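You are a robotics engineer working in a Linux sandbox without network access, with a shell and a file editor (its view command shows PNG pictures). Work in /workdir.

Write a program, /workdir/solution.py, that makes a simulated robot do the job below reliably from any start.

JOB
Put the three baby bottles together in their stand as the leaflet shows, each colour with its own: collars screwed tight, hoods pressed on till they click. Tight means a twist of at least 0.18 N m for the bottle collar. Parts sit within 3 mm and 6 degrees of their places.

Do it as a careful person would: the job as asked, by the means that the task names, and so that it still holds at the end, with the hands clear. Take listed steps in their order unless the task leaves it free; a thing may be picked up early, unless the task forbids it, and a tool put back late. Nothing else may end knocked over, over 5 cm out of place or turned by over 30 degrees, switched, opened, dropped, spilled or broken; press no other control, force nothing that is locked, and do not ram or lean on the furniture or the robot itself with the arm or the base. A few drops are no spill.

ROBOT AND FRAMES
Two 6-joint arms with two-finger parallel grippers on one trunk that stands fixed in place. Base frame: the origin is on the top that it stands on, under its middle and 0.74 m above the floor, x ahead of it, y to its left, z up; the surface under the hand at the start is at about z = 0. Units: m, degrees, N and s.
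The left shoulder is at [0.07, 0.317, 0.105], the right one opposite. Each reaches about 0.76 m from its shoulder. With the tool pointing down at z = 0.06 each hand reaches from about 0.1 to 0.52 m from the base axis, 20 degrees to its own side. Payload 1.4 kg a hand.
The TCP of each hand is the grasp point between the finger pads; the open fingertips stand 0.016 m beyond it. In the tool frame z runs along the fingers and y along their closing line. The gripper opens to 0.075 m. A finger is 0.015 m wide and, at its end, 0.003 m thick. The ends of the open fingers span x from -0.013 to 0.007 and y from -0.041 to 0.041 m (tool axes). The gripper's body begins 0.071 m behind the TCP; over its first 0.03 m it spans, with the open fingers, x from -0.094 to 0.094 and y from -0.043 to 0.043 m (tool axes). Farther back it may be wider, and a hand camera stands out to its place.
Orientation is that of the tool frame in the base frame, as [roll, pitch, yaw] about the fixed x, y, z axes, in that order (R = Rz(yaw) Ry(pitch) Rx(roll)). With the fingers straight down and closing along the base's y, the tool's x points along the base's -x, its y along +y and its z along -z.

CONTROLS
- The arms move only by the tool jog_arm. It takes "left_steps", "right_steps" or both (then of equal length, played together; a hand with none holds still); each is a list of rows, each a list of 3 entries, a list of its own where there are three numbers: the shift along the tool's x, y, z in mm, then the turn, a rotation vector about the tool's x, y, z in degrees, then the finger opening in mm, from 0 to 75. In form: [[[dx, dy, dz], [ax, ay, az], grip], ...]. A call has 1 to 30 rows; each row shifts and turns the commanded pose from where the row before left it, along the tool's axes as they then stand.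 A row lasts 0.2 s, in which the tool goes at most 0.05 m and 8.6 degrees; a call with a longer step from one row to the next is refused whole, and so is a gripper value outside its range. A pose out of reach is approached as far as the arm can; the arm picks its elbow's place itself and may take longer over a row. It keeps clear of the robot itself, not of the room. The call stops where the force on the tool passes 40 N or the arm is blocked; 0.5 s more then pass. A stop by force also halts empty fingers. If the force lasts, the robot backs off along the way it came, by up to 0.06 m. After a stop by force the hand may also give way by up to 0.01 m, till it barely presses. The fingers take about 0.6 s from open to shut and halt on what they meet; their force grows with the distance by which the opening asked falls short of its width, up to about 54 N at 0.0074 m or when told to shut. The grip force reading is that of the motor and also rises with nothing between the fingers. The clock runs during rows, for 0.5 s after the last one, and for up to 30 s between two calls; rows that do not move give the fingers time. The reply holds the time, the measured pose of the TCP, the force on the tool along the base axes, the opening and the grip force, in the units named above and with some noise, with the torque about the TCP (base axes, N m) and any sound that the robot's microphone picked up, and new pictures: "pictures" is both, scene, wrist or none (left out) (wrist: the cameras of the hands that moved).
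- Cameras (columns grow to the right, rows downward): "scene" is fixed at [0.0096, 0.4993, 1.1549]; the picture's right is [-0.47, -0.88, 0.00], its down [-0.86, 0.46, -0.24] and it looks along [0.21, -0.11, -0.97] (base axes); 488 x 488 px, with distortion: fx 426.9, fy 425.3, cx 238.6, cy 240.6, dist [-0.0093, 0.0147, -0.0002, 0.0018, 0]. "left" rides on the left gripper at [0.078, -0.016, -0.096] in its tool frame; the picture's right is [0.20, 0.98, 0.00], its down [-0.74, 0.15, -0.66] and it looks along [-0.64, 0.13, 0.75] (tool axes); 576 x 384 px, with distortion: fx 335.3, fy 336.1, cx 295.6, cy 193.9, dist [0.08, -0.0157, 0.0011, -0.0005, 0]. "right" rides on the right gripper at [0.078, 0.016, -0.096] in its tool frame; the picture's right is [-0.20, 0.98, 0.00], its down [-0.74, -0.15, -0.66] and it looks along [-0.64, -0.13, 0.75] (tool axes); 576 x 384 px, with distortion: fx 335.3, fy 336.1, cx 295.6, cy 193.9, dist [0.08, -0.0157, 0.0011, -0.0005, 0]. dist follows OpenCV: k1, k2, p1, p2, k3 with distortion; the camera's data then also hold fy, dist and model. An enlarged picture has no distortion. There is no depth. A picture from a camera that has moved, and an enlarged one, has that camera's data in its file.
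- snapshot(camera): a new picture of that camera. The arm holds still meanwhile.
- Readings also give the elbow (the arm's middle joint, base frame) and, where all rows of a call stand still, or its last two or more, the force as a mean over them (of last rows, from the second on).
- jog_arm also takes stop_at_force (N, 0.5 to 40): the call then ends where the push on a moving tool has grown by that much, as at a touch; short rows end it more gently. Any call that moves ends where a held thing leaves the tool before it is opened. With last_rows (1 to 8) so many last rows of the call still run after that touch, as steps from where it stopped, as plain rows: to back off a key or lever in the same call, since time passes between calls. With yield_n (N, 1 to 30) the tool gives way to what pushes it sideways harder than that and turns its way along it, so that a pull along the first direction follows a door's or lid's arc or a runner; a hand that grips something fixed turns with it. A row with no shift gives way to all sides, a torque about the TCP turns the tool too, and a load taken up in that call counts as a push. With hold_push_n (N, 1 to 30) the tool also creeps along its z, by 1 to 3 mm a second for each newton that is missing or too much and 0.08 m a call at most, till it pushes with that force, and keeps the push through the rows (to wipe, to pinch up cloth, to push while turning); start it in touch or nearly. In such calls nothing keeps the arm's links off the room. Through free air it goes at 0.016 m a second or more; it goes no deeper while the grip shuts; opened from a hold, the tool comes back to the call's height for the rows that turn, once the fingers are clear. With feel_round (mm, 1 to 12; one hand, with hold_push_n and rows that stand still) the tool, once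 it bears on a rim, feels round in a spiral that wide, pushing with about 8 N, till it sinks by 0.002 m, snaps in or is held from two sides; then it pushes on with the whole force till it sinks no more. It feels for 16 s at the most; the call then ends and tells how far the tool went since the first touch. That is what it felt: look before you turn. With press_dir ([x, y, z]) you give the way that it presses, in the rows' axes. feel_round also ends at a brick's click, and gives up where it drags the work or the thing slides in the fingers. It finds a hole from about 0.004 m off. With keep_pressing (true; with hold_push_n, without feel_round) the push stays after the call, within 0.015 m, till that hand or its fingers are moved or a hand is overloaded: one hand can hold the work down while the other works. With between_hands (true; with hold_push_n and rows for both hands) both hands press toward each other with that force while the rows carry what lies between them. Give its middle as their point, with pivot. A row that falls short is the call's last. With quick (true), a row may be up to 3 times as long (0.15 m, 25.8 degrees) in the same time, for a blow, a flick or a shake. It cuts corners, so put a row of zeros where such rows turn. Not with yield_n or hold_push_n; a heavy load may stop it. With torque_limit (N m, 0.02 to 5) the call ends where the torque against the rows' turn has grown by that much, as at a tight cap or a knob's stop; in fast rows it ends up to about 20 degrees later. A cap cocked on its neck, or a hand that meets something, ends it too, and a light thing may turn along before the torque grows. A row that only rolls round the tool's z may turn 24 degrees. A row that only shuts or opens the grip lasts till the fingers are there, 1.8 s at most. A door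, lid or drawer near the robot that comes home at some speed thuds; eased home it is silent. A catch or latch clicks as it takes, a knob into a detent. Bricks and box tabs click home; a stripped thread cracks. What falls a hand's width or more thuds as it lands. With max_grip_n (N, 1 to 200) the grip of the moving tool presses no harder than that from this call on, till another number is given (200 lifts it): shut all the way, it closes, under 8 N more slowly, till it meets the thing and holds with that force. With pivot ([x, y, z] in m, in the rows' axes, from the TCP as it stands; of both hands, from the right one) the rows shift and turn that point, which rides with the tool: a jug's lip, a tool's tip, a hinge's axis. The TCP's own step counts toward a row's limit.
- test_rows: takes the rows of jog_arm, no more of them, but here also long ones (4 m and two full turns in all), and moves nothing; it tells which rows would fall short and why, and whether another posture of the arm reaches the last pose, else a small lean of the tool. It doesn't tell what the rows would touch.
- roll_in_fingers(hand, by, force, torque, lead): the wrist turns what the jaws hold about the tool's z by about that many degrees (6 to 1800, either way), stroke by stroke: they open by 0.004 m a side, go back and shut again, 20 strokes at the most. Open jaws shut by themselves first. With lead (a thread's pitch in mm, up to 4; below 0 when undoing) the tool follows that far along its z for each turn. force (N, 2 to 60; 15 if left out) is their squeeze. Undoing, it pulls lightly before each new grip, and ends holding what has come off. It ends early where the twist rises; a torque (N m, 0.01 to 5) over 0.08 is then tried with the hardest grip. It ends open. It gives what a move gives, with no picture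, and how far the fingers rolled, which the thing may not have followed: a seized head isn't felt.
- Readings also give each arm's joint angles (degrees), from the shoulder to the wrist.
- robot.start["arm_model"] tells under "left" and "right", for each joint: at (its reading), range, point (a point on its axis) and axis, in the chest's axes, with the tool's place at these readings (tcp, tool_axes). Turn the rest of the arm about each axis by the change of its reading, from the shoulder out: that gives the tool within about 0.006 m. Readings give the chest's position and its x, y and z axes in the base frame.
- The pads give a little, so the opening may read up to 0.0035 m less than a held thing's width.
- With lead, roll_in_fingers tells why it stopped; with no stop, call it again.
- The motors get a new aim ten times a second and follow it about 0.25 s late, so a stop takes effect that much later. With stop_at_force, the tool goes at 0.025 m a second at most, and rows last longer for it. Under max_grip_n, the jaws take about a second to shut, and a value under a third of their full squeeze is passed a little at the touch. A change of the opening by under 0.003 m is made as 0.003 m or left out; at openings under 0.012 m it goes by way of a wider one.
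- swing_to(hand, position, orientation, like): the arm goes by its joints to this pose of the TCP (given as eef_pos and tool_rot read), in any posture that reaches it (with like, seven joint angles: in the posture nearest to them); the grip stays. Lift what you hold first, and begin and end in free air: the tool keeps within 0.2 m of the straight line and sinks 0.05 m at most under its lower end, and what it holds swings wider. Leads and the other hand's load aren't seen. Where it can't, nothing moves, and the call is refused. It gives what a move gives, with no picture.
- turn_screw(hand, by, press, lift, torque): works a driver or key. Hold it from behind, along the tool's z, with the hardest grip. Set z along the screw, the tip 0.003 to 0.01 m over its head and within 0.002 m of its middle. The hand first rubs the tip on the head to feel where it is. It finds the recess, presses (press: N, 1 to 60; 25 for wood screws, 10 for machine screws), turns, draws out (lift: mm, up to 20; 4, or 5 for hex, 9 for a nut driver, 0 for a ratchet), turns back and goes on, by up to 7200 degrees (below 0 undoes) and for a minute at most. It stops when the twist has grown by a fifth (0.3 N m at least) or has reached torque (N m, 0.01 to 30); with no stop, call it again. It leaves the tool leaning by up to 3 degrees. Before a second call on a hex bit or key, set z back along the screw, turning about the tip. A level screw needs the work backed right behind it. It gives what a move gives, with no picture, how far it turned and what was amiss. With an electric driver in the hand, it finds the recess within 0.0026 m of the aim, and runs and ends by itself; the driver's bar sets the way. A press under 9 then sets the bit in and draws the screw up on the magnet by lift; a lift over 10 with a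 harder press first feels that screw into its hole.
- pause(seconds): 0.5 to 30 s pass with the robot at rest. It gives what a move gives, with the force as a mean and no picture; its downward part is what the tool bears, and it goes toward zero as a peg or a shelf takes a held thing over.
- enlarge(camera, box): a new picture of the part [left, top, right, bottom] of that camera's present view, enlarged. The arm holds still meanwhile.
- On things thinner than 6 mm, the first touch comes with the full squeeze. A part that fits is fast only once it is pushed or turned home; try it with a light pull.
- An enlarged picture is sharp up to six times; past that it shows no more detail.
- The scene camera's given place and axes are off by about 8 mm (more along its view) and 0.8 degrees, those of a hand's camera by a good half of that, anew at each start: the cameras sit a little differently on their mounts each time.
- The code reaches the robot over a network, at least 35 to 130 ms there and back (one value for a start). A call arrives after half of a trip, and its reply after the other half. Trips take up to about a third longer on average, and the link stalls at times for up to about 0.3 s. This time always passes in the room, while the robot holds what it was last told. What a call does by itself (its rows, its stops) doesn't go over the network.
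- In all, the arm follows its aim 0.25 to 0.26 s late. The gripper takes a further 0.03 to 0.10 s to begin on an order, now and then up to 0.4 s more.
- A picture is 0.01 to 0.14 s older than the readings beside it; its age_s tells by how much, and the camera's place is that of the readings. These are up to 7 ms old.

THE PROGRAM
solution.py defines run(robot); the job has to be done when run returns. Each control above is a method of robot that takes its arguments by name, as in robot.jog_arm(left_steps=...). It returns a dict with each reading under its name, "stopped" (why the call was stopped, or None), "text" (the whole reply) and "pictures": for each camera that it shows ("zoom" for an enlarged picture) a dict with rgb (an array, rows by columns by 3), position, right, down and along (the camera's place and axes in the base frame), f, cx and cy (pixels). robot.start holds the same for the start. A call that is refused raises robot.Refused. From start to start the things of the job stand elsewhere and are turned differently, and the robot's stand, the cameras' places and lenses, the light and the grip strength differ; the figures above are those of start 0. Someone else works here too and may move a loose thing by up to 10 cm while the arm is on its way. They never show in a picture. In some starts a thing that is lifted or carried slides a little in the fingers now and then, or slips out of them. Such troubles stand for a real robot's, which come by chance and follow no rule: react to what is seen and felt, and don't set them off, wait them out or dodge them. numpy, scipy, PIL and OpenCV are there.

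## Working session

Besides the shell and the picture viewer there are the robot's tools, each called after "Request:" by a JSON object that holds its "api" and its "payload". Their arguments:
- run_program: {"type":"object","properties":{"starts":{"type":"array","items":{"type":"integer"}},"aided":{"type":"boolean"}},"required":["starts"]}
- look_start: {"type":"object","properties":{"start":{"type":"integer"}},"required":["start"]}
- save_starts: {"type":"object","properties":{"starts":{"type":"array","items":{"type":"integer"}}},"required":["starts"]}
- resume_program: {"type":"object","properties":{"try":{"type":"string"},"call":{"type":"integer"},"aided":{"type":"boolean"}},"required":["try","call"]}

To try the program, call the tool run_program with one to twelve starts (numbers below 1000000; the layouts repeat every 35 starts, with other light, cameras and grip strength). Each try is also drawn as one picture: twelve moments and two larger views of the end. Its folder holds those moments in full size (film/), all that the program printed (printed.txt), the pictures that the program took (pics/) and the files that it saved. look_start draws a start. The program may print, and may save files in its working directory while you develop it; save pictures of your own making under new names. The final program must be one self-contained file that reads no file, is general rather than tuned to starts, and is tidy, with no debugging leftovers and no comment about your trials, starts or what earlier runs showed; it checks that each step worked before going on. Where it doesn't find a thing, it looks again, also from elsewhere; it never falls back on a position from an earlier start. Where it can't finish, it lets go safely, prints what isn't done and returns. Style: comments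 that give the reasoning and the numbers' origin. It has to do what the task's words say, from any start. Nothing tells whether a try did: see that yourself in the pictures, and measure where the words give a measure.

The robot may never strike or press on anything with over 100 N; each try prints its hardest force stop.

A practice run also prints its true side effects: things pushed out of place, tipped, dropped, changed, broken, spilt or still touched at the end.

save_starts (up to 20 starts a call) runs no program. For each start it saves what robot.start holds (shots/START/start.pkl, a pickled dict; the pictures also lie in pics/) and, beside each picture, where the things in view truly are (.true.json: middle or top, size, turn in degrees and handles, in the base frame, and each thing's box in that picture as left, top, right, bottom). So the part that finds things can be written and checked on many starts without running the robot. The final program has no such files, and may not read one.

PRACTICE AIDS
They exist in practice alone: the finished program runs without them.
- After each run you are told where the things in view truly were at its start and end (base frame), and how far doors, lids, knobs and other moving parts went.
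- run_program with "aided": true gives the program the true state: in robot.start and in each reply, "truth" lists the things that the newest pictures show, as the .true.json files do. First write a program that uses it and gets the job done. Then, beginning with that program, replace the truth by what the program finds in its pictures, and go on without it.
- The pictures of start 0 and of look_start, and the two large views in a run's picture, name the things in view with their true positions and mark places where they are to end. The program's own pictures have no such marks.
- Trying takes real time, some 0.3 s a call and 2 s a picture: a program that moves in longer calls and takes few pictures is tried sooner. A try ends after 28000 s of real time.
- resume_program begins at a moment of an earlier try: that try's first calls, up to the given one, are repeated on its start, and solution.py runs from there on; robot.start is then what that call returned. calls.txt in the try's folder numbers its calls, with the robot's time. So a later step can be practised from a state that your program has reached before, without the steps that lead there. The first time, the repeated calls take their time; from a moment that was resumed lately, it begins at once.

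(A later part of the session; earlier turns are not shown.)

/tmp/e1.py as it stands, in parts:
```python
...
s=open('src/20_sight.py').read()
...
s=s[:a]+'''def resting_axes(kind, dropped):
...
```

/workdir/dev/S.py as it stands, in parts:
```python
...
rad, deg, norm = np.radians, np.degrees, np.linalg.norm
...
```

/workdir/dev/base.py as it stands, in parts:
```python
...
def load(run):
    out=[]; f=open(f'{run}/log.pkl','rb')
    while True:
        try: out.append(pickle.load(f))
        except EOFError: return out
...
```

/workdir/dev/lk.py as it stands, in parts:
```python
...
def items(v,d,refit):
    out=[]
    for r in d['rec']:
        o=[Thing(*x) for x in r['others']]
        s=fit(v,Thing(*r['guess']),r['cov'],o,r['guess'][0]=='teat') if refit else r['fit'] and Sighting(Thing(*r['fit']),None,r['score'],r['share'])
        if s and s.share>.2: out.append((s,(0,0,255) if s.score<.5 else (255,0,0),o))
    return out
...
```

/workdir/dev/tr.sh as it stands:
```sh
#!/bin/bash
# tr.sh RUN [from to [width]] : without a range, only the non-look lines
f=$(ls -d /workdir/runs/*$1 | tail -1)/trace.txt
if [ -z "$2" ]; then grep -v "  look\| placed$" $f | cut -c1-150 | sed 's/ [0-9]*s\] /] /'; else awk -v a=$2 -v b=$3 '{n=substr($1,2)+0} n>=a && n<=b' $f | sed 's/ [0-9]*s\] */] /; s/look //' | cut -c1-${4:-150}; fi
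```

```bash
cd /workdir; python3 dev/lk.py 046_start20 506 508 520 522 525 527 529 531 567 -n 3; for s in 18 19 20 23 24 4 21 22; do echo == $s; n=$(grep SHOVE runs/046_start$s/trace.txt | sed 's/\[\([0-9]*\).*/\1/'); dev/tr.sh 046_start$s $n $((n+130)) 170 | awk '/has been moved/{print; exit} {print}' | head -48; done | cut -c1-170 | head -230
```

```text
== 18
[481] l  watch<pick gc*90/9 e(-2.5,0.3,1.3) t1/0 yc94/5 pc93/10 gh97/7
[481] put green collar lean 26 open 0.0513 q [-39.   4. 100.  51.   9.  19.]
[481] SHOVE green collar [-0.04 -0.03  0.  ] -10.777014990698484
[483] l  watch<line_up gc*85/9 e(-0.7,0.0,0.5) t0/1 yc95/10 ph88/10 yh95/10 gh99/3 yb17/7! bt26/9! e(41.2,5.1,-0.3) t1/0 bt32/10!
[485] l  watch<line_up gc*87/9 e(-0.6,0.8,1.0) t0/1 yc89/10 ph87/10 yh95/10 yb9/10! bt32/8! e(41.2,5.1,-0.3) t1/0 bt43/10!
[487] l  watch<line_up gc*86/9 e(-0.9,0.4,1.4) t0/1 yc7/7! yr4/5! ph92/10 yh94/10 gb4/6! bt30/3? bt58/4 e(42.3,5.2,-0.6) t1/0 yb5/10! bt42/8!
[489] l  watch<line_up gc*87/9 e(-1.2,0.0,1.5) t0/1 ph89/10 yh95/10 yr3/5! yc1/7! bt29/4? gb4/6! bt74/3 e(43.3,5.2,-0.6) t1/0 yb5/10! bt34/6?
[490] let_go off [ 0.87 -2.18  0.17] F [ 1.6 -1.5  2. ] 
[493] l  sitting<accept pc96/10 ph91/9 yh95/10 gh95/5 gc6/6! yc96/10 bt41/5? e(42.3,5.2,-0.6) t1/0 bt36/10! yb13/9!
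[495] l  inspect<sitting gr2/6! pr2/6! pc93/10 yc86/10 gc21/8! yr6/5! bt25/6? gb7/10! bt39/5? e(42.3,5.2,-0.6) t1/0 pb2/9! bt36/10! yb3/10! +green bottle[0.33 0.06 0.08]
[497] l  inspect<sitting yc94/10 pc91/10 gh100/3 pr0/5! gr2/6! gc4/7! bt34/10! bt35/5? e(42.3,5.2,-0.6) t1/0 gb74/6 pb0/3? gb3/10! bt38/10! +green hood[ 0.32 -0.05  0.02]
[497] sits: gone
[497] trouble: the green collar does not sit in its place
[498] review beige teat  [0.38 0.05 0.01]
[500] l  inspect<<genexpr> yc96/10 pc96/7 gh95/9 yr17/3? gb76/9 bt41/8! e(42.3,5.2,-0.6) t1/0 yb12/6! bt35/10!
[502] l  inspect<<genexpr> yc96/8 pc96/10 gh100/4 gr1/5! gh14/8! gb91/7 bt34/7! e(44.3,8.6,-0.6) t1/0 gb8/10! bt52/10 -green hood
[504] l  inspect<<genexpr> yr34/6! yb1/10! bt52/3
[506] l  inspect<<genexpr> yr0/4? gb66/3 bt49/5? e(42.4,9.2,-0.6) t1/0 gb2/3? bt32/5? yb5/6! +green collar[ 0.33 -0.05  0.03]
[506] the stand has been moved
== 19
[421] l  watch<pick pc*90/8 e(3.1,-7.0,13.8) t2/2 yc5/10! +yellow collar[ 0.44 -0.28  0.04] -yellow collar
[421] put pink collar lean 27 open 0.0511 q [-12.  13.  90.  50.  -1.  -2.]
[421] SHOVE pink collar [ 0.02 -0.01  0.  ] 6.252945966076517
[423] l  watch<line_up pc*88/8 e(0.1,-0.4,-1.4) t1/1 bt42/9! e(16.6,2.4,-1.8) t1/0
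[426] l  watch<line_up pc*86/8 e(0.1,-0.1,-2.0) t0/2 bt40/8! e(16.6,2.4,-1.8) t1/0
[429] l  watch<line_up pc*58/8 e(0.6,0.7,-4.4) t7/9 pb15/6! bt40/4? e(10.6,2.4,-0.8) t1/6
[433] l  watch<line_up pc*43/8! e(0.4,1.0,-2.3) t10/7 pb14/4! bt52/5 e(7.6,2.4,0.2) t1/8
[434] l  watch<line_up pc*42/9! e(0.9,1.3,-1.7) t10/7 pb15/3? bt59/5 e(7.5,2.4,0.2) t1/8
[434] trouble: the pink collar does not lie in the fingers as it did
[435] back_out [0.49 0.22 0.16]
[436] back_out [0.48 0.22 0.2 ]
[436] put pink collar lean 25 open 0.0511 q [-9. 19. 82. 55.  9. 19.]
[438] l  watch<line_up pc*39/8! e(1.4,0.7,-1.2) t1/16 bt44/9! e(11.5,2.4,-2.8) t1/7
[439] l  watch<line_up pc*44/9! e(1.4,0.7,-1.2) t1/16 bt42/9! e(11.5,2.4,-2.8) t1/7
[439] trouble: the pink collar does not lie in the fingers as it did
[440] back_out [0.48 0.22 0.21]
[442] back_out [0.49 0.21 0.27]
[442] set_down pink collar
[444] l  watch<set_down pc*36/8! e(-1.8,0.5,1.6) t3/19 yc4/10! +yellow collar[ 0.43 -0.27  0.02] -yellow collar
[445] l  watch<set_down pc*38/9! e(-1.7,0.4,1.7) t3/19 yc84/10
[449] let_go off [0.   0.   0.19] F [-2.7  1.2 -0.2] stopped in row 3 (left hand): the force on the too
[452] l  set_down pc79/7 e(-3.8,-0.3,2.0) t1/0 yc84/10
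[452] review beige teat  [0.48 0.22 0.01]
[454] l  inspect<<genexpr> pr86/4 pb77/10 bt67/5 e(-2.7,2.2,-2.7) t1/7
[454] review blue vent done [0.47 0.22 0.01]
[455] l  sitting<accept pr93/6 bt72/5 e(-2.5,1.7,-2.7) t1/7 pb76/10
[455] sits True [0.62 0.55 0.17] tilt 1.4
[455] beige teat placed
[458] r  inspect<find gh94/7 yc85/10
[458] grip yellow collar [ 0.43 -0.27  0.02] axis [ 0.03 -0.3   0.95] right lean 35 h 14 q [ 6. 26. 95. 59. 17. 90.] 0.3s
[460] r  check<pick yc86/8 e(-4.2,1.1,1.3) t17/16
[463] r  check<pick yc90/10 e(-4.1,1.1,1.1) t17/16
[467] r  watch<pick yc*91/8 e(-3.1,1.0,0.9) t17/16
[467] put yellow collar lean 35 open 0.0503 q [61. 32. 68. 45.  0.  0.]
[469] r  watch<line_up yc*86/8 e(2.7,-1.1,4.9) t0/1 gc78/5 gb81/5 pb81/6 bt87/10! bt46/6! e(7.9,-14.6,1.7) t1/0
[473] r  watch<line_up yc*86/8 e(1.1,0.0,3.1) t0/2 pr90/3 gc90/6 gb81/6 pb87/5 bt39/8! e(7.5,-15.4,1.7) t1/0 bt82/9
[476] r  watch<line_up yc*83/8 e(1.1,0.0,2.4) t2/3 pr84/4 gc84/4 gb81/6 pb85/5 bt89/4 bt35/4? e(5.2,-11.9,2.7) t1/3
[480] r  watch<line_up yc*83/8 e(2.1,-0.5,2.5) t2/3 pr91/4 gc90/4 gb82/6 pb86/5 bt82/4 bt49/5? e(5.0,-13.1,3.7) t1/4
[484] r  watch<line_up yc*84/8 e(2.2,-0.4,1.8) t2/3 pr86/4 gc87/4 gb81/6 pb91/5 bt81/4 bt47/5? e(4.9,-13.3,2.7) t1/4
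[488] r  watch<line_up yc*82/8 e(1.5,-0.7,2.2) t2/3 pr85/4 gc84/4 gb82/5 pb91/5 bt83/4 bt47/5? e(3.8,-12.5,2.7) t1/5
[496] r  watch<line_up yc*72/8 e(1.3,0.1,1.9) t1/2 gr8/3? pr83/3 gc86/3 gb80/6 pb90/5 bt85/3 bt55/4 e(2.2,-6.7,1.0) t1/4
[500] r  watch<line_up yc*83/8 e(0.6,0.3,1.4) t1/2 gr17/3? pr91/3 gc86/3 gb81/6 pb90/5 bt79/3 bt48/4? e(1.1,-7.7,1.0) t1/4
[504] r  watch<line_up yc*82/8 e(0.8,0.2,2.6) t1/2 pr90/4 gc89/3 gb82/6 pb91/5 bt81/3 bt62/3 e(2.0,-7.9,2.0) t1/3
[508] r  watch<line_up yc*84/8 e(1.4,-0.1,0.9) t1/3 pr88/3 gc86/4 gb82/5 pb90/5 bt90/4 bt47/5? e(3.0,-9.9,2.0) t1/2
[517] r  watch<line_up yc*83/8 e(1.2,-0.4,2.0) t0/1 pr82/4 gc86/3 gb84/6 yb21/4? pb91/6 bt86/3
[520] trouble: the yellow collar does not go in
[521] back_out [0.31 0.17 0.15]
[522] back_out [0.31 0.17 0.2 ]
== 20
[459] l  watch<pick yc*93/8 e(-0.8,0.8,1.7) t1/0
[459] put yellow collar lean 26 open 0.051 q [  2. -12. 116.  50.   1.   2.]
[459] SHOVE yellow collar [ 0.02 -0.02  0.  ] -6.8809853987579395
[461] l  watch<line_up yc*74/9 e(1.2,0.1,-1.2) t3/1 bt40/7! bt46/8! e(29.8,-18.4,-0.6) t1/0
[464] l  watch<line_up yc*74/9 e(1.3,0.4,-1.8) t0/5 bt31/8! bt45/8! e(29.8,-18.4,-0.6) t1/0
[466] l  watch<line_up yc*65/8 e(0.5,-0.1,-2.3) t1/4 yb0/3? gb0/3? bt32/10! bt57/3 e(34.0,-21.3,-0.6) t1/2
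[471] l  watch<line_up yc*68/8 e(1.2,-0.1,-0.9) t1/1 yb0/3? gb0/3? bt34/10!
[476] l  watch<line_up yc*64/8 e(1.3,-0.2,-0.7) t2/5 yb0/4? gb0/3? bt72/3 e(38.6,-21.1,-1.5) t1/3 bt34/10!
[480] l  watch<line_up yc*72/8 e(1.3,0.0,-1.6) t1/3 yb0/3? bt55/4 e(34.0,-21.4,-0.5) t1/2 bt31/10!
[483] trouble: the yellow collar does not go in
[484] back_out [0.37 0.29 0.15]
[485] back_out [0.37 0.29 0.2 ]
[485] put yellow collar lean 32 open 0.0505 q [  2.  -9. 115.  44.  13.  24.]
[487] l  watch<line_up yc*75/9 e(0.8,-0.4,-0.9) t4/6 pc8/9! pb8/3? bt59/6 e(30.3,-18.1,-0.6) t1/0 bt36/10!
[490] l  watch<line_up yc*64/8 e(0.4,-0.7,0.5) t4/2 pc15/8! pb0/4? bt40/8! e(30.3,-18.1,-0.6) t1/0 bt43/10!
[492] l  watch<line_up yc*55/8 e(0.8,-1.1,0.0) t1/4 pc20/9! pb2/5! bt46/8! e(30.3,-18.1,-0.6) t1/0 bt36/10!
[492] trouble: the beige teat is no longer where it was
[493] back_out [0.37 0.3  0.19]
[494] back_out [0.37 0.3  0.24]
[494] set_down yellow collar
[496] l  watch<set_down yc*41/8! e(1.5,2.0,0.8) t7/5
[497] l  watch<set_down yc*46/8! e(1.5,2.0,0.8) t7/5
[501] let_go off [0.  0.  0.1] F [ 0.3 -2.1  2.2] stopped in row 4 (left hand): the force on the too
[504] l  set_down yc86/7 e(0.8,1.4,1.9) t1/0
[504] review beige teat  [0.38 0.21 0.01]
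[506] l  inspect<<genexpr> pr8/7! yr3/4! gr6/3? pc9/7! yb2/10! gb6/10! pb14/10! bt46/3? e(30.8,-18.0,-0.5) t1/0 bt42/10!
[508] l  inspect<<genexpr> gh86/4 gr4/7! yr4/7! pr7/6! pc17/7! gb3/10! yb5/10! pb5/10! bt41/10! e(30.8,-18.0,-0.5) t1/0 bt26/3?
[510] l  inspect<<genexpr> gr6/5! yr6/4! pc9/8! gb5/10! yb3/9! pb4/10! bt25/8! e(33.9,-19.1,-0.5) t1/0 bt59/3
[512] l  inspect<<genexpr> gh85/8 yr1/6! yb2/10! bt42/10! e(33.9,-19.1,-0.5) t1/0 bt37/8!
[512] the stand has been moved
== 23
[236] r  watch<pick pb*92/9 e(-1.6,1.9,3.5) t91/90
[236] put pink bottle lean 55 open 0.0508 q [ 47.  16. 115.  -5.  -3.  -2.]
[236] SHOVE pink bottle [-0.04  0.02  0.  ] 6.255515590939132
[238] r  watch<line_up pb*96/9 e(0.4,1.3,0.0) t1/0 gb2/6! yb0/5!
[240] r  watch<line_up pb*96/9 e(0.7,1.1,0.2) t0/2 yb0/5! gb6/10!
[242] r  watch<line_up pb*95/9 e(-0.2,0.7,0.1) t0/2 yb1/5! gb10/10!
[248] r  watch<line_up pb*91/9 e(0.4,1.2,0.2) t4/3 yb0/4? gb5/10!
[252] r  watch<line_up pb*89/9 e(0.8,1.0,1.2) t3/4 gb5/9!
[256] r  watch<line_up pb*90/9 e(0.7,1.6,0.9) t4/4 gb7/8!
[260] r  watch<line_up pb*89/9 e(0.5,1.7,0.7) t4/4 gb6/8!
[269] r  watch<line_up pb*90/9 e(-0.5,1.0,0.4) t1/1 bt68/3 yb0/4? gb5/10!
[271] r  watch<line_up pb*87/9 e(0.1,1.1,-0.1) t0/1 bt51/3 yb0/4! gb6/10!
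[274] trouble: the pink bottle does not go in
[275] back_out [0.35 0.1  0.1 ]
[276] back_out [0.35 0.1  0.15]
[276] set_down pink bottle
[278] r  watch<set_down pb*29/8! e(-2.4,1.7,-7.0) t80/96
[279] r  watch<set_down pb*90/9 e(-2.6,1.3,-1.6) t95/96
[282] let_go off [0. 0. 0.] F [-1.  -0.7  5.3] 
[285] r  set_down pb87/10 e(-3.9,0.9,-0.4) t96/96
[285] review green bottle  [0.33 0.18 0.01]
[288] l  inspect<<genexpr> gr1/6! yr3/7! bv60/8 bt95/10 bt55/10 bt86/10 yb5/5! gb3/10!
[290] l  inspect<<genexpr> pr3/10! pc84/8 gr1/6! bt43/8! bt88/10 yb12/5! gb7/10!
[292] l  inspect<<genexpr> gr2/6! bt88/6 bt92/10 bt93/10 yb3/9! gb6/5!
[294] l  inspect<<genexpr> bv91/6 yr5/6! pr0/3? gr2/4! bt85/5 bt92/10 yb5/10! gb6/8! +blue vent[0.48 0.49 0.03]
[294] the stand has been moved
== 24
[351] l  watch<pick gc*85/8 e(-1.2,-0.7,2.8) t0/0
[351] put green collar lean 30 open 0.0511 q [-36. -13. 118.  44.   3.   6.]
[351] SHOVE green collar [0.02 0.02 0.  ] -5.760052294362531
[353] l  watch<line_up gc*87/8 e(-2.2,-0.5,0.4) t2/0 pc83/5 yh90/3 yc96/10 gh91/10 ph92/7 yb0/7! bt35/8! e(16.7,13.8,-0.1) t1/0 bt38/10!
[355] l  watch<line_up gc*86/8 e(-2.6,-1.2,-0.2) t0/2 pc61/6 yc96/10 gh90/10 ph94/4 yb1/9! bt27/8! e(16.7,13.8,-0.1) t1/0 bt45/10!
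[358] l  watch<line_up gc*36/8! e(-3.9,0.3,-2.0) t3/14 pc0/5! yc94/10 gh94/10 bt45/5? e(23.7,14.8,1.9) t1/5 yb2/10! bt44/5?
[359] l  watch<line_up gc*37/9! e(-3.9,0.4,-2.1) t3/14 yc94/10 gh94/10 pc0/5! bt41/5? e(23.7,14.8,1.9) t1/5 bt38/5? yb1/10!
[359] trouble: the green collar does not lie in the fingers as it did
[360] back_out [0.32 0.14 0.15]
[361] back_out [0.32 0.13 0.2 ]
[361] put green collar lean 30 open 0.0513 q [-36.  -9. 115.  47. -13. -23.]
[363] l  watch<line_up gc*44/8! e(-2.5,-0.5,-2.3) t0/16 yc95/5 pc94/10 bt33/7! e(18.7,14.8,-0.1) t1/0 bt40/5? yb4/7!
[364] l  watch<line_up gc*45/9! e(-2.5,-0.5,-2.3) t0/16 pc95/10 yc96/5 bt40/5? bt30/7! e(18.7,14.8,-0.1) t1/0 yb3/8!
[364] trouble: the green collar does not lie in the fingers as it did
[365] back_out [0.31 0.13 0.21]
[366] back_out [0.31 0.13 0.26]
[366] set_down green collar
[368] l  watch<set_down gc*41/9! e(-4.9,0.1,-4.3) t1/16
[369] l  watch<set_down gc*40/9! e(-4.9,0.1,-4.3) t1/16
[372] let_go off [0.   0.   0.11] F [-0.6 -0.7  2.8] stopped in row 3 (left hand): the force on the too
[375] l  set_down gc76/6 e(-6.2,-1.0,-1.9) t2/0
[375] review beige teat  [0.31 0.13 0.01]
[377] l  inspect<<genexpr> gr3/6! pc22/3? yh16/3? yr8/5! yc94/6 gc95/8 e(-6.4,-1.0,-1.9) t1/0 gb6/10! bt30/10! bt46/10! bt30/10! e(18.4,14.5,-0.1) t1/0 yb17/10!
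[379] l  inspect<<genexpr> pc90/10 gr33/4? gb16/9! bt36/10! bt48/9!
[381] l  inspect<<genexpr> pr1/4? yh89/10 yc93/6 yr73/7! gr23/4? pb2/6! gb14/10! bt34/9! bt40/7! bt47/10! e(18.4,14.5,-0.1) t1/0 yb13/10!
[383] l  inspect<<genexpr> pc87/10 yc87/5 gr8/3? gb8/10! bt31/7! e(18.4,14.5,-0.1) t1/0
[383] review blue vent done [0.31 0.13 0.01]
[383] review beige teat  [0.23 0.1  0.01]
[385] l  inspect<<genexpr> pr8/7! pc96/6 yh93/5 yc94/10 gc92/10 e(-6.3,-1.0,-1.8) t1/0 bt40/10! pb1/10! bt44/6! gb75/5 bt81/9 yb76/6 +beige teat[0.35 0.02 0.02] +beige te
[387] l  inspect<<genexpr> yh92/10 pr9/4! bt92/6 pb11/10! bt33/10!
[390] l  inspect<<genexpr> bv2/5! gc74/6 e(-5.9,-0.8,-2.3) t1/0 gr58/4? pr3/3? bt90/9 bt19/10! pb9/9! bt88/10 -beige teat
[392] l  inspect<<genexpr> pc58/9 yh92/10 yc93/10 ph71/4 gc95/7 e(-5.8,-0.8,-2.3) t1/0 gr93/3 pr13/4! yr91/4 pb12/10! gb74/3? bt31/10! yb76/4
[392] the stand has been moved
== 4
[205] r  watch<pick pb*94/8 e(2.7,0.8,1.1) t90/90
[205] put pink bottle lean 55 open 0.0512 q [ 69.  23. 104.  -2.  -0.  -0.]
[205] SHOVE pink bottle [-0.01  0.04  0.  ] 0.6623123747171755
[207] r  watch<line_up pb*98/8 e(6.6,-0.5,0.8) t2/1 yr0/5! bv66/3 bv80/10 bt88/4 gb8/8!
[209] r  watch<line_up pb*98/8 e(5.3,-0.6,1.0) t0/2 bv69/3 bv79/10 yr0/5! bt85/6 gb16/8!
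[212] r  watch<line_up pb*98/8 e(5.7,-0.2,1.0) t0/2 bv74/4 bv81/10 yr0/5! bt85/7 gb17/8!
[214] r  watch<line_up pb*98/9 e(6.2,-0.3,1.3) t0/2 bv72/4 bv77/10 yr0/5! bt86/9 gb19/7!
[220] r  watch<line_up pb*91/8 e(6.4,0.0,0.8) t10/10 bv64/3 bv79/10 yr1/5! bt85/6 gb19/8!
[224] r  watch<line_up pb*87/8 e(5.2,-0.0,0.6) t1/1 bv62/4 bv81/6 gb17/8!
[226] r  watch<line_up pb*88/8 e(5.5,0.9,1.6) t0/1 bv64/4 bv85/8 yr0/4! gb23/8!
[231] r  watch<line_up pb*39/8! e(7.4,4.8,-0.4) t11/7 bv57/4 bv80/7 yr1/3? gb16/8!
[232] r  watch<line_up pb*91/9 e(5.8,0.8,0.3) t7/7 bv64/4 bv83/7 yr0/4? gb20/7!
[235] r  watch<line_up pb*88/9 e(5.5,1.5,0.3) t1/2 gb20/8!
[238] r  watch<line_up pb*87/9 e(6.6,1.2,0.6) t0/1 gb21/8!
[241] trouble: the pink bottle does not go in
[242] back_out [0.23 0.24 0.1 ]
[243] back_out [0.23 0.24 0.14]
[243] set_down pink bottle
[245] r  watch<set_down pb*96/9 e(3.1,-0.3,-6.9) t96/96
[248] let_go off [0. 0. 0.] F [ 0.5 -0.4  0.7] 
[251] r  set_down pb87/10 e(-1.9,0.1,-5.1) t90/90
[251] review green bottle  [0.31 0.26 0.01]
[254] l  inspect<<genexpr> gr2/7! pr2/3? pc90/9 bv81/3 bt76/10 yb86/5 gb1/10!
[256] l  inspect<<genexpr> pr3/7! bv88/5 bv68/9 bv66/10 gr1/4? yr3/7! yb87/5 gb0/10!
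[258] l  inspect<<genexpr> bv74/10 gr69/6 yr13/7! yb94/9 gb7/10!
[258] review green ring done [0.31 0.26 0.01]
[258] review yellow ring  [0.39 0.29 0.01]
[260] l  inspect<<genexpr> pc84/10 bv76/8 gr2/4! yr3/10! yb67/10 gb2/10! +green bottle[0.31 0.23 0.09]
[262] l  inspect<<genexpr> bv82/10 yr7/10! bt94/4
[264] l  inspect<<genexpr> bv87/5 bv82/8 yr11/10!
[266] l  inspect<<genexpr> pc91/7 yr1/9! yb94/6
[266] the stand has been moved
== 21
[293] l  watch<pick bt*87/7 e(-4.9,-1.3,3.3) t0/0
[293] put beige teat lean 25 open 0.0106 q [-16.   9.  88.  58.   2.   4.]
[293] SHOVE beige teat [-0.02  0.01  0.  ] -2.4911125392166147
[295] l  watch<line_up bt*88/7 e(-2.9,0.1,0.6) t1/0 pc84/10 gh93/5 bv3/4? e(-23.5,2.6,-1.8) t0/0
[298] l  watch<line_up bt*88/7 e(-3.7,-0.6,0.8) t1/2 pc84/10 gh95/3 bv2/4? e(-23.5,2.6,-1.8) t0/0
[301] l  watch<line_up bt*90/7 e(-3.3,-0.3,0.7) t0/1 pc85/10 gh97/3 bv0/3? e(-23.5,2.6,-1.8) t0/0
[302] let_go off [ 0.64 -0.1   2.87] F [-0.7  0.5  5.1] 
[305] l  sitting<accept pc79/9 gh93/5 bt35/4? e(22.4,-4.5,52.7) t0/65
[307] l  inspect<sitting gr3/6! pr4/6! yr4/4? gb5/10! pb6/10! yb4/6! bt90/9 bt35/10! e(22.4,-4.5,52.7) t0/65 +beige teat[0.37 0.19 0.1 ]
[309] l  inspect<sitting pc80/10 yr6/6! yc88/10 gh90/10 pr4/6! bt82/8 yb6/9! pb2/6! bt66/10 bt64/4 +beige teat[0.27 0.19 0.01]
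[309] sits False [ 6.15 -8.26  3.88] tilt 8.4
[309] trouble: the beige teat does not sit in its place
[312] l  inspect<find bt89/10
[312] grip beige teat [0.12 0.46 0.01] axis [0.01 0.   1.  ] left lean 20 h 31 q [ 63. -29. 146.  47. -12. -36.] 0.2s
[314] l  check<pick bt85/5 e(-4.7,0.2,3.6) t1/0
[318] l  check<pick bt81/10 e(-4.7,0.2,3.6) t1/0
[322] l  watch<pick bt*84/7 e(-3.8,-0.4,4.1) t2/0
[322] put beige teat lean 18 open 0.0102 q [-18. -27. 116.  73.  -3. -11.]
[324] l  watch<line_up bt*74/7 e(-2.6,-0.1,2.4) t1/1 pc79/10 yc88/7 bv3/5! e(-22.0,10.9,0.6) t0/0 bt76/4 bt38/3? gb8/5! bt47/3? pb13/3? bt20/3?
[326] l  watch<line_up bt*68/8 e(-2.1,-0.0,1.9) t0/1 pc69/10 yc85/6 bv1/5! e(-22.0,10.9,0.6) t0/0 bt56/3 pb7/3? gb15/5? bt37/4?
[328] l  watch<line_up bt*68/7 e(-2.4,-0.0,2.2) t1/1 pc69/10 yc93/6 bv2/4! e(-22.0,11.0,0.6) t0/0 bt58/3 pb7/4? gb19/6? bt34/4?
[329] l  watch<line_up bt*71/7 e(-2.3,-0.1,2.2) t1/0 pc73/10 yc92/6 bv1/4! e(-22.0,11.0,0.6) t0/0 bt63/3 pb7/4? gb19/6? bt30/4?
[330] l  watch<line_up bt*69/8 e(-2.2,-0.1,3.2) t0/1 pc72/10 yc92/6 bv1/4! e(-22.0,11.0,0.6) t0/0 bt62/3 pb7/4? gb19/6? bt32/4?
[330] trouble: the blue vent is no longer where it was
[331] back_out [0.22 0.25 0.17]
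[332] back_out [0.22 0.25 0.22]
[332] put beige teat lean 18 open 0.0102 q [-17. -27. 116.  73.   4.  14.]
[334] l  watch<line_up bt*79/8 e(-1.9,0.0,2.9) t1/1 pc65/7 yc88/10 gh95/10 bv1/6! e(-22.0,11.0,0.6) t0/0 +pink collar[0.45 0.05 0.03]
[334] trouble: the blue vent is no longer where it was
[335] set_down beige teat
[337] l  watch<set_down bt*79/7 e(-3.7,0.4,0.0) t1/2
[340] let_go off [0.   0.   0.03] F [-1.4 -0.1  3.4] stopped in row 6 (left hand): the force on the too
[343] l  set_down bt88/6 e(-4.1,0.5,-0.5) t1/0
[343] review blue vent  [0.22 0.24 0.01]
[345] l  inspect<<genexpr> yr4/6! gr5/3? bt79/10 e(-3.8,0.6,-0.6) t1/0 yb15/10! gb3/7! bt42/5?
```

View /workdir/v/a.png

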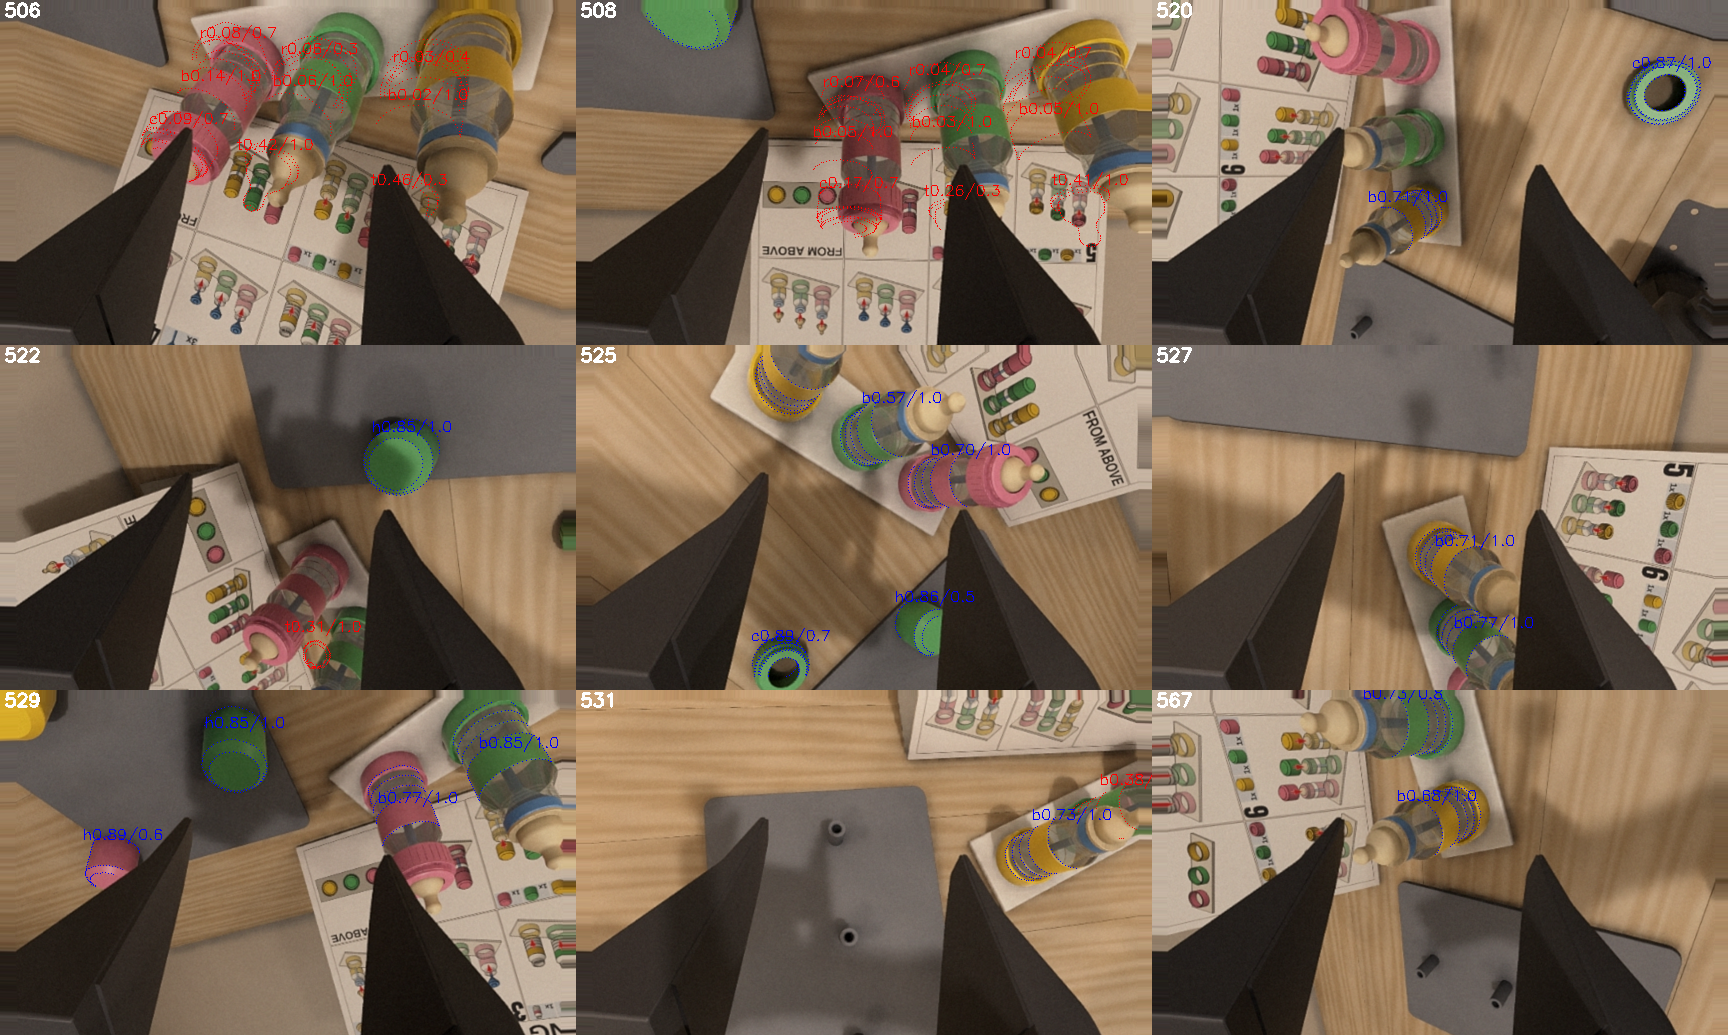

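```bash
cd /workdir; cat dev/moved.py; cat dev/wrap.py
```

```text
"jumps of things in truth that were not near a hand"
import sys; sys.path.insert(0,'/workdir/dev')
from lk import *
for run in sorted(glob.glob(f'/workdir/runs/{sys.argv[1]}_*')):
    try: L=load(run)
    except Exception as e: continue
    st=[t['centre']+[t['yaw']] for n,name,k,d in L for t in d.get('truth') or [] if t['name']=='bottle stand']
    st=np.array(st)
    if len(st): print(run[-13:], 'stand range',np.ptp(st,axis=0).round(3))
"dev wrapper: logs calls, sightings and truth comparisons"
import os,sys,time,traceback,pickle,builtins
import numpy as np
from base import Log
HALF=dict(bottle=.055,vent=.0415,teat=.0185,collar=.0135,hood=.0235,ring=.0115)
def plain(t): return (t.kind,t.colour,t.place.copy(),t.axis.copy(),t.dent.copy())
def instrument(S,r,out,looks):
    np.set_printoptions(precision=2,suppress=True,linewidth=220)
    import cv2; cv2.setNumThreads(1)
    G={}
    def w(*a): out.write(f'[{r.n} {r.last["time_s"]:.0f}s] '+' '.join(map(str,a))+'\n'); out.flush()
    def pr(*a):
        w(*a)
        if str(a[0]).startswith(('trouble','given','not done')):
            G['troubles']=G.get('troubles',0)+1
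            if G['troubles']<3 and str(a[0]).startswith('trouble'): builtins.print(r.n,str(a[0])[9:90])
    S.print=pr
    def truth(t):
        p=t.carried(*t.holder.pose()) if t.holder else t; c=p.at(HALF[t.kind])
        o=[x for x in r.last.get('truth',[]) if x['name'].split()[-1]==t.kind]
        if not o: return ''
        x=min(o,key=lambda x:S.norm(x['centre']-c)); e=(c-x['centre'])*1000
        return f' e({e[0]:.1f},{e[1]:.1f},{e[2]:.1f}) t{S.deg(np.arccos(p.axis[2])):.0f}/{x.get("tilt",0)}' if S.norm(e)<60 else ''
    fit=S.fit; track=S.World.track; study=S.World.study
    def fit_(view,guess,cov,others=(),*a):
        s=fit(view,guess,cov,others,*a); G.setdefault('fits',[]).append((guess,s,others)); G.setdefault('covs',[]).append(cov); return s
    def track_(self,view,thing):
        G['fits']=[]; G['covs']=[]; s=track(self,view,thing); G['seen'].append((thing,s,*G['fits'][0])); g,f,o=G['fits'][0]
        G['rec'].append(dict(guess=plain(g),cov=G['covs'][0],fit=f and plain(f.thing),score=f and f.score,share=f and f.share,others=[plain(x) for x in o],res=s,held=bool(thing.holder),seated=thing.seated)); return s
    def study_(self,view,*a):
        G['seen']=[]; G['rec']=[]; before=list(self.things); shown=study(self,view,*a); f=sys._getframe(1); names=[]
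        while f and len(names)<4 and f.f_code.co_name not in('assemble','run'): names.append(f.f_code.co_name); f=f.f_back
        w('  look',view.arm.side[0],view.n if view.n!=r.n else '','<'.join([x for x in names[1:] if x not in('g','add_part')][:2]),' '.join(f'{t.colour[0]}{t.kind[0]}{"*"*bool(t.holder)}{s.score*100:.0f}/{s.share*10:.0f}{"" if sc else "!" if sc==0 else "?"}'+(truth(t) if (t.holder or t is G.get("part") or t is G.get("top")) and t in self.things else '') for t,sc,g,s,o in G['seen'] if s and s.share>.25),
          *[f'+{t}{t.middle()}' for t in self.things if t not in before],*[f'-{t}' for t in before if t not in self.things])
        a=view.arm; pickle.dump(dict(n=view.n,side=a.side,faults=a.faults,mount=a.mount,wood=a.wood,motors=view.motors,slack=view.slack,opening=view.opening,rec=G['rec'],where=names[1:],things=[(plain(t),t.holder and t.holder.side,t.seated,t.credit) for t in self.things]),looks); looks.flush()
        return shown
    vi=S.View.__init__
    def vi_(self,*a): vi(self,*a); self.n=r.n
    S.View.__init__=vi_
    play=S.Arm.play
    def play_(self,aims,*a,**k):
        aims=list(aims); rec=dict(side=self.side,n=r.n+1,aim0=self.aim.copy(),m0=self.motors.copy(),aims=np.array(aims),k=k,by=sys._getframe(1).f_code.co_name,rest=k.get('rest',2))
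        x=play(self,aims,*a,**k); rec.update(aim1=self.aim.copy(),m1=self.motors.copy(),ok=x,F=self.reading('ft_force')); pickle.dump(rec,plays); plays.flush()
        if 'torque_limit' in k: w('  turn F',rec['F'],'T',self.reading('ft_torque'),'STOP'*('torque' in self.halt) or self.halt[:60],self.heard[-40:])
        if rec['by']=='push_down' and k.get('rest')==3: w('  press F',rec['F'],self.halt[:60],self.heard[-40:])
        return x
    S.Arm.play=play_; plays=open(os.path.dirname(os.path.abspath(looks.name))+'/plays.pkl','wb')
    route=S.route
    def route_(arm,q1,room,*a):
        t=time.process_time(); ok=False
        try: x=route(arm,q1,room,*a); ok=x; return x
        finally:
            t=time.process_time()-t
            if not ok or len(ok)>1: pickle.dump(dict(n=r.n,side=arm.side,q0=arm.posture(),q1=q1,foot=arm.foot(),balls=arm.balls(),faults=arm.faults,room=room.__dict__,way=ok,t=t),open('routes.pkl','ab'))
    S.route=route_
    S.fit=fit_; S.World.track=track_; S.World.study=study_
    def trace(name,fn):
        f=getattr(S.Job,name)
        def g(self,*a,**k):
            t=time.process_time(); G['job']=self; fn(self,a,None); x=f(self,*a,**k); fn(self,a,(x,time.process_time()-t)); return x
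        setattr(S.Job,name,g)
    def cg(s,a,x):
        G['part']=a[0]; G['top']=a[1][-1]
        if x and x[0]: (arm,grip,R,sp),t=x; len(a)>2 or w("grip"+" SNUG"*(sp<.01),a[0],a[0].middle(),'axis',a[0].axis,arm.side,'lean',round(S.lean_of(grip)),'h',round(1000*S.height_of(grip)),'q',S.deg(S.inverse(arm.foot(),*S.tool_for(grip,a[0].place,a[0].axis,R))).round(),f'{t:.1f}s')
    trace('choose_grip',cg)
    trace('choose_push',lambda s,a,x: x and w('nudge',a[0],a[0].middle(),'axis',a[0].axis,x[0][0].side,'from',x[0][2],'to',x[0][3],'z',x[0][1][:,2],f'{x[1]:.1f}s'))
    trace('push_down',lambda s,a,x: x or a[0].seated or w('tap',a[0]))
    trace('back_out',lambda s,a,x: w('back_out',a[0].pose()[0]))
    trace('put',lambda s,a,x: x or w('put',a[0].load,'lean',round(S.lean_of(a[0].load)),'open',a[0].opening,'q',S.deg(S.inverse(a[0].foot(),*S.tool_for(a[0].load,S.seat_of(a[1],a[0].load.kind),S.UP,a[2]))).round()))
    trace('set_down',lambda s,a,x: x or w('set_down',a[0].load))
    def lg(s,a,x):
        if not x: p,R=a[0].pose(); l=a[0].load; w('let_go off',(p+R@l.place-a[1])*1000,'F',a[0].reading('ft_force'),(a[0].reply['stopped'] or '')[:50])
    trace('let_go',lg)
    def st(s,a,x):
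        t=G['part']=s.on_top(a[0])
        if x and t: base=S.base_of(a[0],t.kind); w('sits',bool(x[0]),(t.middle()-base.at(S.HANDLING[t.kind].seat+S.MIDDLE[t.kind]))*1000,'tilt',round(S.deg(np.arccos(t.axis[2])),1))
        elif x: w('sits: gone')
    trace('sitting',st)
    trace('review',lambda s,a,x: w('review',a[0][-1],'done' if x else '',a[0][0].place))
    def cs(s,a,x):
        G['part']=a[0][-1]
        if x: w('stroke',x[0][0].side,round(S.lean_of(x[0][1])),S.deg(x[0][2]))
    trace('choose_stroke',cs)
    trace('survey',lambda s,a,x: x and w('survey',f'{x[1]:.0f}s cpu','leaflet',np.array(s.leaflet),'pegs',np.array(s.pegs).ravel(),'missing',s.world.missing(),len(s.world.things)))
    trace('survey',lambda s,a,x: x and pickle.dump(dict(means=[np.float16(s.table.mean(i)) for i in range(3)],leaflet=s.leaflet,pegs=s.pegs,things=[plain(t) for t in s.world.things]),open('table.pkl','wb')))
    return G
def run(S,robot):
    r=Log(robot); t0=time.time(); out=open('trace.txt','w'); G=instrument(S,r,out,open('looks.pkl','wb'))
    try: S.run(r)
    except Exception: traceback.print_exc(file=out); traceback.print_exc(limit=-3,file=sys.stdout)
    import resource; j=G.get('job'); print('END',j and [j.stage(s) for s in j.stacks.values()],'MB',resource.getrusage(0).ru_maxrss//1024,'troubles',G.get('troubles',0),'calls',r.n,'robot',round(r.last['time_s']),'wall',round(time.time()-t0),'cpu',round(time.process_time()))
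```

```bash
cd /workdir; ls -d runs/0* | sed 's/_start.*//' | uniq -c | tr '\n' ' '; echo; for r in 030 031 032 033 034 036 037 039 040 041 046; do echo -n "$r: "; ls runs/${r}_*/trace.txt 2>/dev/null | wc -l; done; ls runs/041_start5 runs/042_start2024
```

```text
      1 runs/003       1 runs/004       1 runs/005       3 runs/006       1 runs/007       1 runs/008       1 runs/009       1 runs/010       1 runs/011       1 runs/012       1 runs/013       1 runs/014       1 runs/015       4 runs/016      12 runs/017       2 runs/018       4 runs/019       1 runs/020       1 runs/021       4 runs/022       1 runs/023       1 runs/024       6 runs/026      12 runs/027      12 runs/028      12 runs/029      12 runs/030       1 runs/031       1 runs/032       1 runs/033       6 runs/034      12 runs/035       1 runs/036       2 runs/037      12 runs/038       1 runs/039      12 runs/040      12 runs/041      12 runs/042       1 runs/043       1 runs/044       1 runs/045       8 runs/046       1 runs/047 
030: 12
031: 1
032: 1
033: 1
034: 6
036: 0
037: 2
039: 1
040: 12
041: 12
046: 8
runs/041_start5:
S.py
calls.txt
film.png
looks.pkl
plays.pkl
printed.txt
routes.pkl
solution.py
table.pkl
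trace.txt

runs/042_start2024:
calls.txt
film.png
printed.txt
solution.py
```

```bash
cd /workdir; cat > dev/hits.py <<'E'
"what line_up looks show of the stack below"
import sys,glob,pickle,numpy as np
from collections import Counter,defaultdict
def looks(run):
    out=[]; f=open(run+'/looks.pkl','rb')
    while True:
        try: out.append(pickle.load(f))
        except Exception: return out
C=defaultdict(Counter); ex=defaultdict(list)
for r in sys.argv[1:]:
  for run in sorted(glob.glob(f'/workdir/runs/{r}_*')):
    try: K=looks(run)
    except Exception: continue
    puts=[]; cur=None
    for d in K:
        if 'line_up' in d['where']:
            if cur is None: cur=[]; puts.append(cur)
            cur.append(d)
        else: cur=None
    for p in puts:
        seq=[]
        for d in p:
            h=[x for x in d['rec'] if x['held']]
            if not h: continue
            kind,_,pl,ax,_=h[0]['guess']; own=[];oth=[]
            for x in d['rec']:
                if x.get('seated'):
                    v=x['guess'][2]-pl; (own if np.linalg.norm(v-(v@ax)*ax)<.04 else oth).append(x)
            f=lambda xs:'H' if any(x['res'] and (x['guess'][0]!='teat' or x['score']>.6) for x in xs) else 'h' if any(x['res'] for x in xs) else 'M' if any(x['res']==0 and x['guess'][0]!='teat' for x in xs) else 'l' if any(x['score'] is not None and x['score']<.15 and x['share']>.25 for x in xs) else 'm' if any(x['res']==0 for x in xs) else '-'
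            seq.append(f(own)+f(oth))
        if not seq: continue
        C[kind]['n']+=1; C[kind]['first '+seq[0]]+=1
        if not any(s[0] in 'Hh' for s in seq): C[kind]['never own']+=1; ex[kind].append((run[-13:],p[0]['n'],' '.join(seq)))
        elif seq[0][0] not in 'Hh' and seq[0][1] not in 'H': ex[kind+'1'].append((run[-13:],p[0]['n'],' '.join(seq)))
for k,c in C.items(): print(k,dict(c.most_common()))
for k,e in ex.items():
    print(k,len(e))
    for x in e[:14]: print('   ',*x)
E
python3 dev/hits.py 028 029 030 034 040 041
```

```text
bottle {'n': 196, 'never own': 119, 'first -H': 104, 'first --': 61, 'first H-': 22, 'first HH': 9}
vent {'n': 195, 'first --': 143, 'never own': 52, 'first -H': 41, 'first HH': 7, 'first H-': 4}
teat {'n': 192, 'first HH': 122, 'first H-': 63, 'first --': 4, 'first -H': 3}
collar {'n': 186, 'first HH': 125, 'first H-': 61}
hood {'n': 183, 'first HH': 75, 'first -H': 49, 'first H-': 32, 'first --': 27, 'never own': 1}
bottle1 19
    s/028_start11 155 -- -- HH
    s/028_start18 146 -- -- H-
    s/028_start20 143 -- -- H-
    s/028_start22 141 -- H- H-
    s/028_start22 163 -- H- H-
    s/028_start24 169 -- H- H-
    /029_start141 142 -- H- H-
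    s/029_start29 174 -- -- H-
    /030_start147 136 -- -- H-
    /030_start150 167 -- -- -- H-
    /030_start151 149 -- H- HH
    s/034_start29 168 -- -- H-
    s/040_start28 119 -- H- H-
    s/040_start29 164 -- -- H- H-
vent1 117
    s/028_start11 200 -- -- HH HH HH HH
    s/028_start11 230 -- -- H-
    s/028_start11 257 -- -- HH
    s/028_start13 253 -- -- H- H-
    s/028_start13 300 -- -- -- -- HH HH HH
    s/028_start13 354 -- -- -- -- H-
    s/028_start17 289 -- -- H- H-
    s/028_start18 215 -- -- HH
    s/028_start18 301 -- -H HH HH
    s/028_start18 342 -- -- H-
    s/028_start19 277 -- -- H-
    s/028_start20 209 -- -- H- H-
    s/028_start20 236 -- -- H-
    s/028_start22 186 -- -- HH HH HH
bottle 119
    s/028_start13 136 -H -H -H
    s/028_start13 204 -H -H -H -H -H
    s/028_start15 123 -- -- --
    s/028_start15 148 -- -- --
    s/028_start15 170 -H -H -H
    s/028_start17 142 -- -- -- --
    s/028_start17 166 -H -H -H
    s/028_start17 191 -H -H -H
    s/028_start18 167 -H -H -H
    s/028_start19 119 -H -H -H
    s/028_start19 162 -H -H -H
    s/028_start19 220 -H -H -H
    s/028_start20 118 -H -H -H
    s/028_start20 165 -H -H -H
hood1 26
    s/028_start13 879 -- H- H-
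    s/028_start19 769 -- -- H-
    s/028_start20 684 -- H- H-
    s/028_start26 704 -- H- HH H- HH
    /029_start105 728 -- -- H-
    /029_start109 841 -- -- H- H-
    /029_start117 704 -- H- H- H-
    s/029_start33 707 -- H- H- H-
    s/029_start34 619 -- HH -H HH HH
    /030_start144 870 -- H- H-
    /030_start150 834 -- H- H- H-
    /030_start152 661 -- H- HH
    /030_start153 829 -- H- H- H-
    /034_start146 707 -- -H HH
vent 52
    s/028_start15 195 -- -- -H
    s/028_start15 239 -- -H -H
    s/028_start15 265 -- -- --
    s/028_start17 262 -H -H -H -H -H
    s/028_start19 242 -H -H -H -H -H -H
    s/028_start19 306 -H -H -H
    s/028_start20 271 -- -- --
    s/028_start22 279 -H -H -H
    s/028_start24 264 -- -H -H
    s/028_start25 329 -H -H -H
    s/028_start26 195 -H -H -H
    s/028_start27 205 -H -H -H -H -H -H -H
    /029_start117 279 -H -H -H -H -H -H
    /029_start141 190 -- -- -- -- -H -H -H -H
hood 1
    s/028_start15 691 -- -- -- --
teat1 4
    s/028_start27 394 -- H- H- H- H- -- --
    ns/040_start1 388 -- HH -H -H -H HH -H
    s/040_start26 361 -- H- H- H- --
    s/041_start16 332 -- H- --
```

```bash
cd /workdir; cat > dev/hits2.py <<'E'
import sys,glob,pickle,numpy as np
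from collections import Counter
def looks(run):
    out=[]; f=open(run+'/looks.pkl','rb')
    while True:
        try: out.append(pickle.load(f))
        except Exception: return out
C=Counter()
for r in sys.argv[1:]:
  for run in sorted(glob.glob(f'/workdir/runs/{r}_*')):
    try: K=looks(run)
    except Exception: continue
    for d in K:
        if 'line_up' not in d['where']: continue
        xs=[x for x in d['rec'] if x.get('seated')]; C['n']+=1
        if not any(x['res'] for x in xs):
            m=[x for x in xs if x['res']==0]; l=[x for x in xs if x['score'] is not None and x['score']<.1 and x['share']>.25]
            if m or l: C['miss' if m else 'low']+=1; print(run[-13:],d['n'],'MISS' if m else 'low',[(x['guess'][0],round(x['score'],2),round(x['share'],2)) for x in m or l],[x['guess'][0] for x in d['rec'] if x['held']])
print(C)
E
python3 dev/hits2.py 028 029 030 034 037 040 041
```

```text
s/041_start15 1197 MISS [('hood', np.float64(0.42), np.float64(0.93))] ['hood']
Counter({'n': 3618, 'miss': 1})
```

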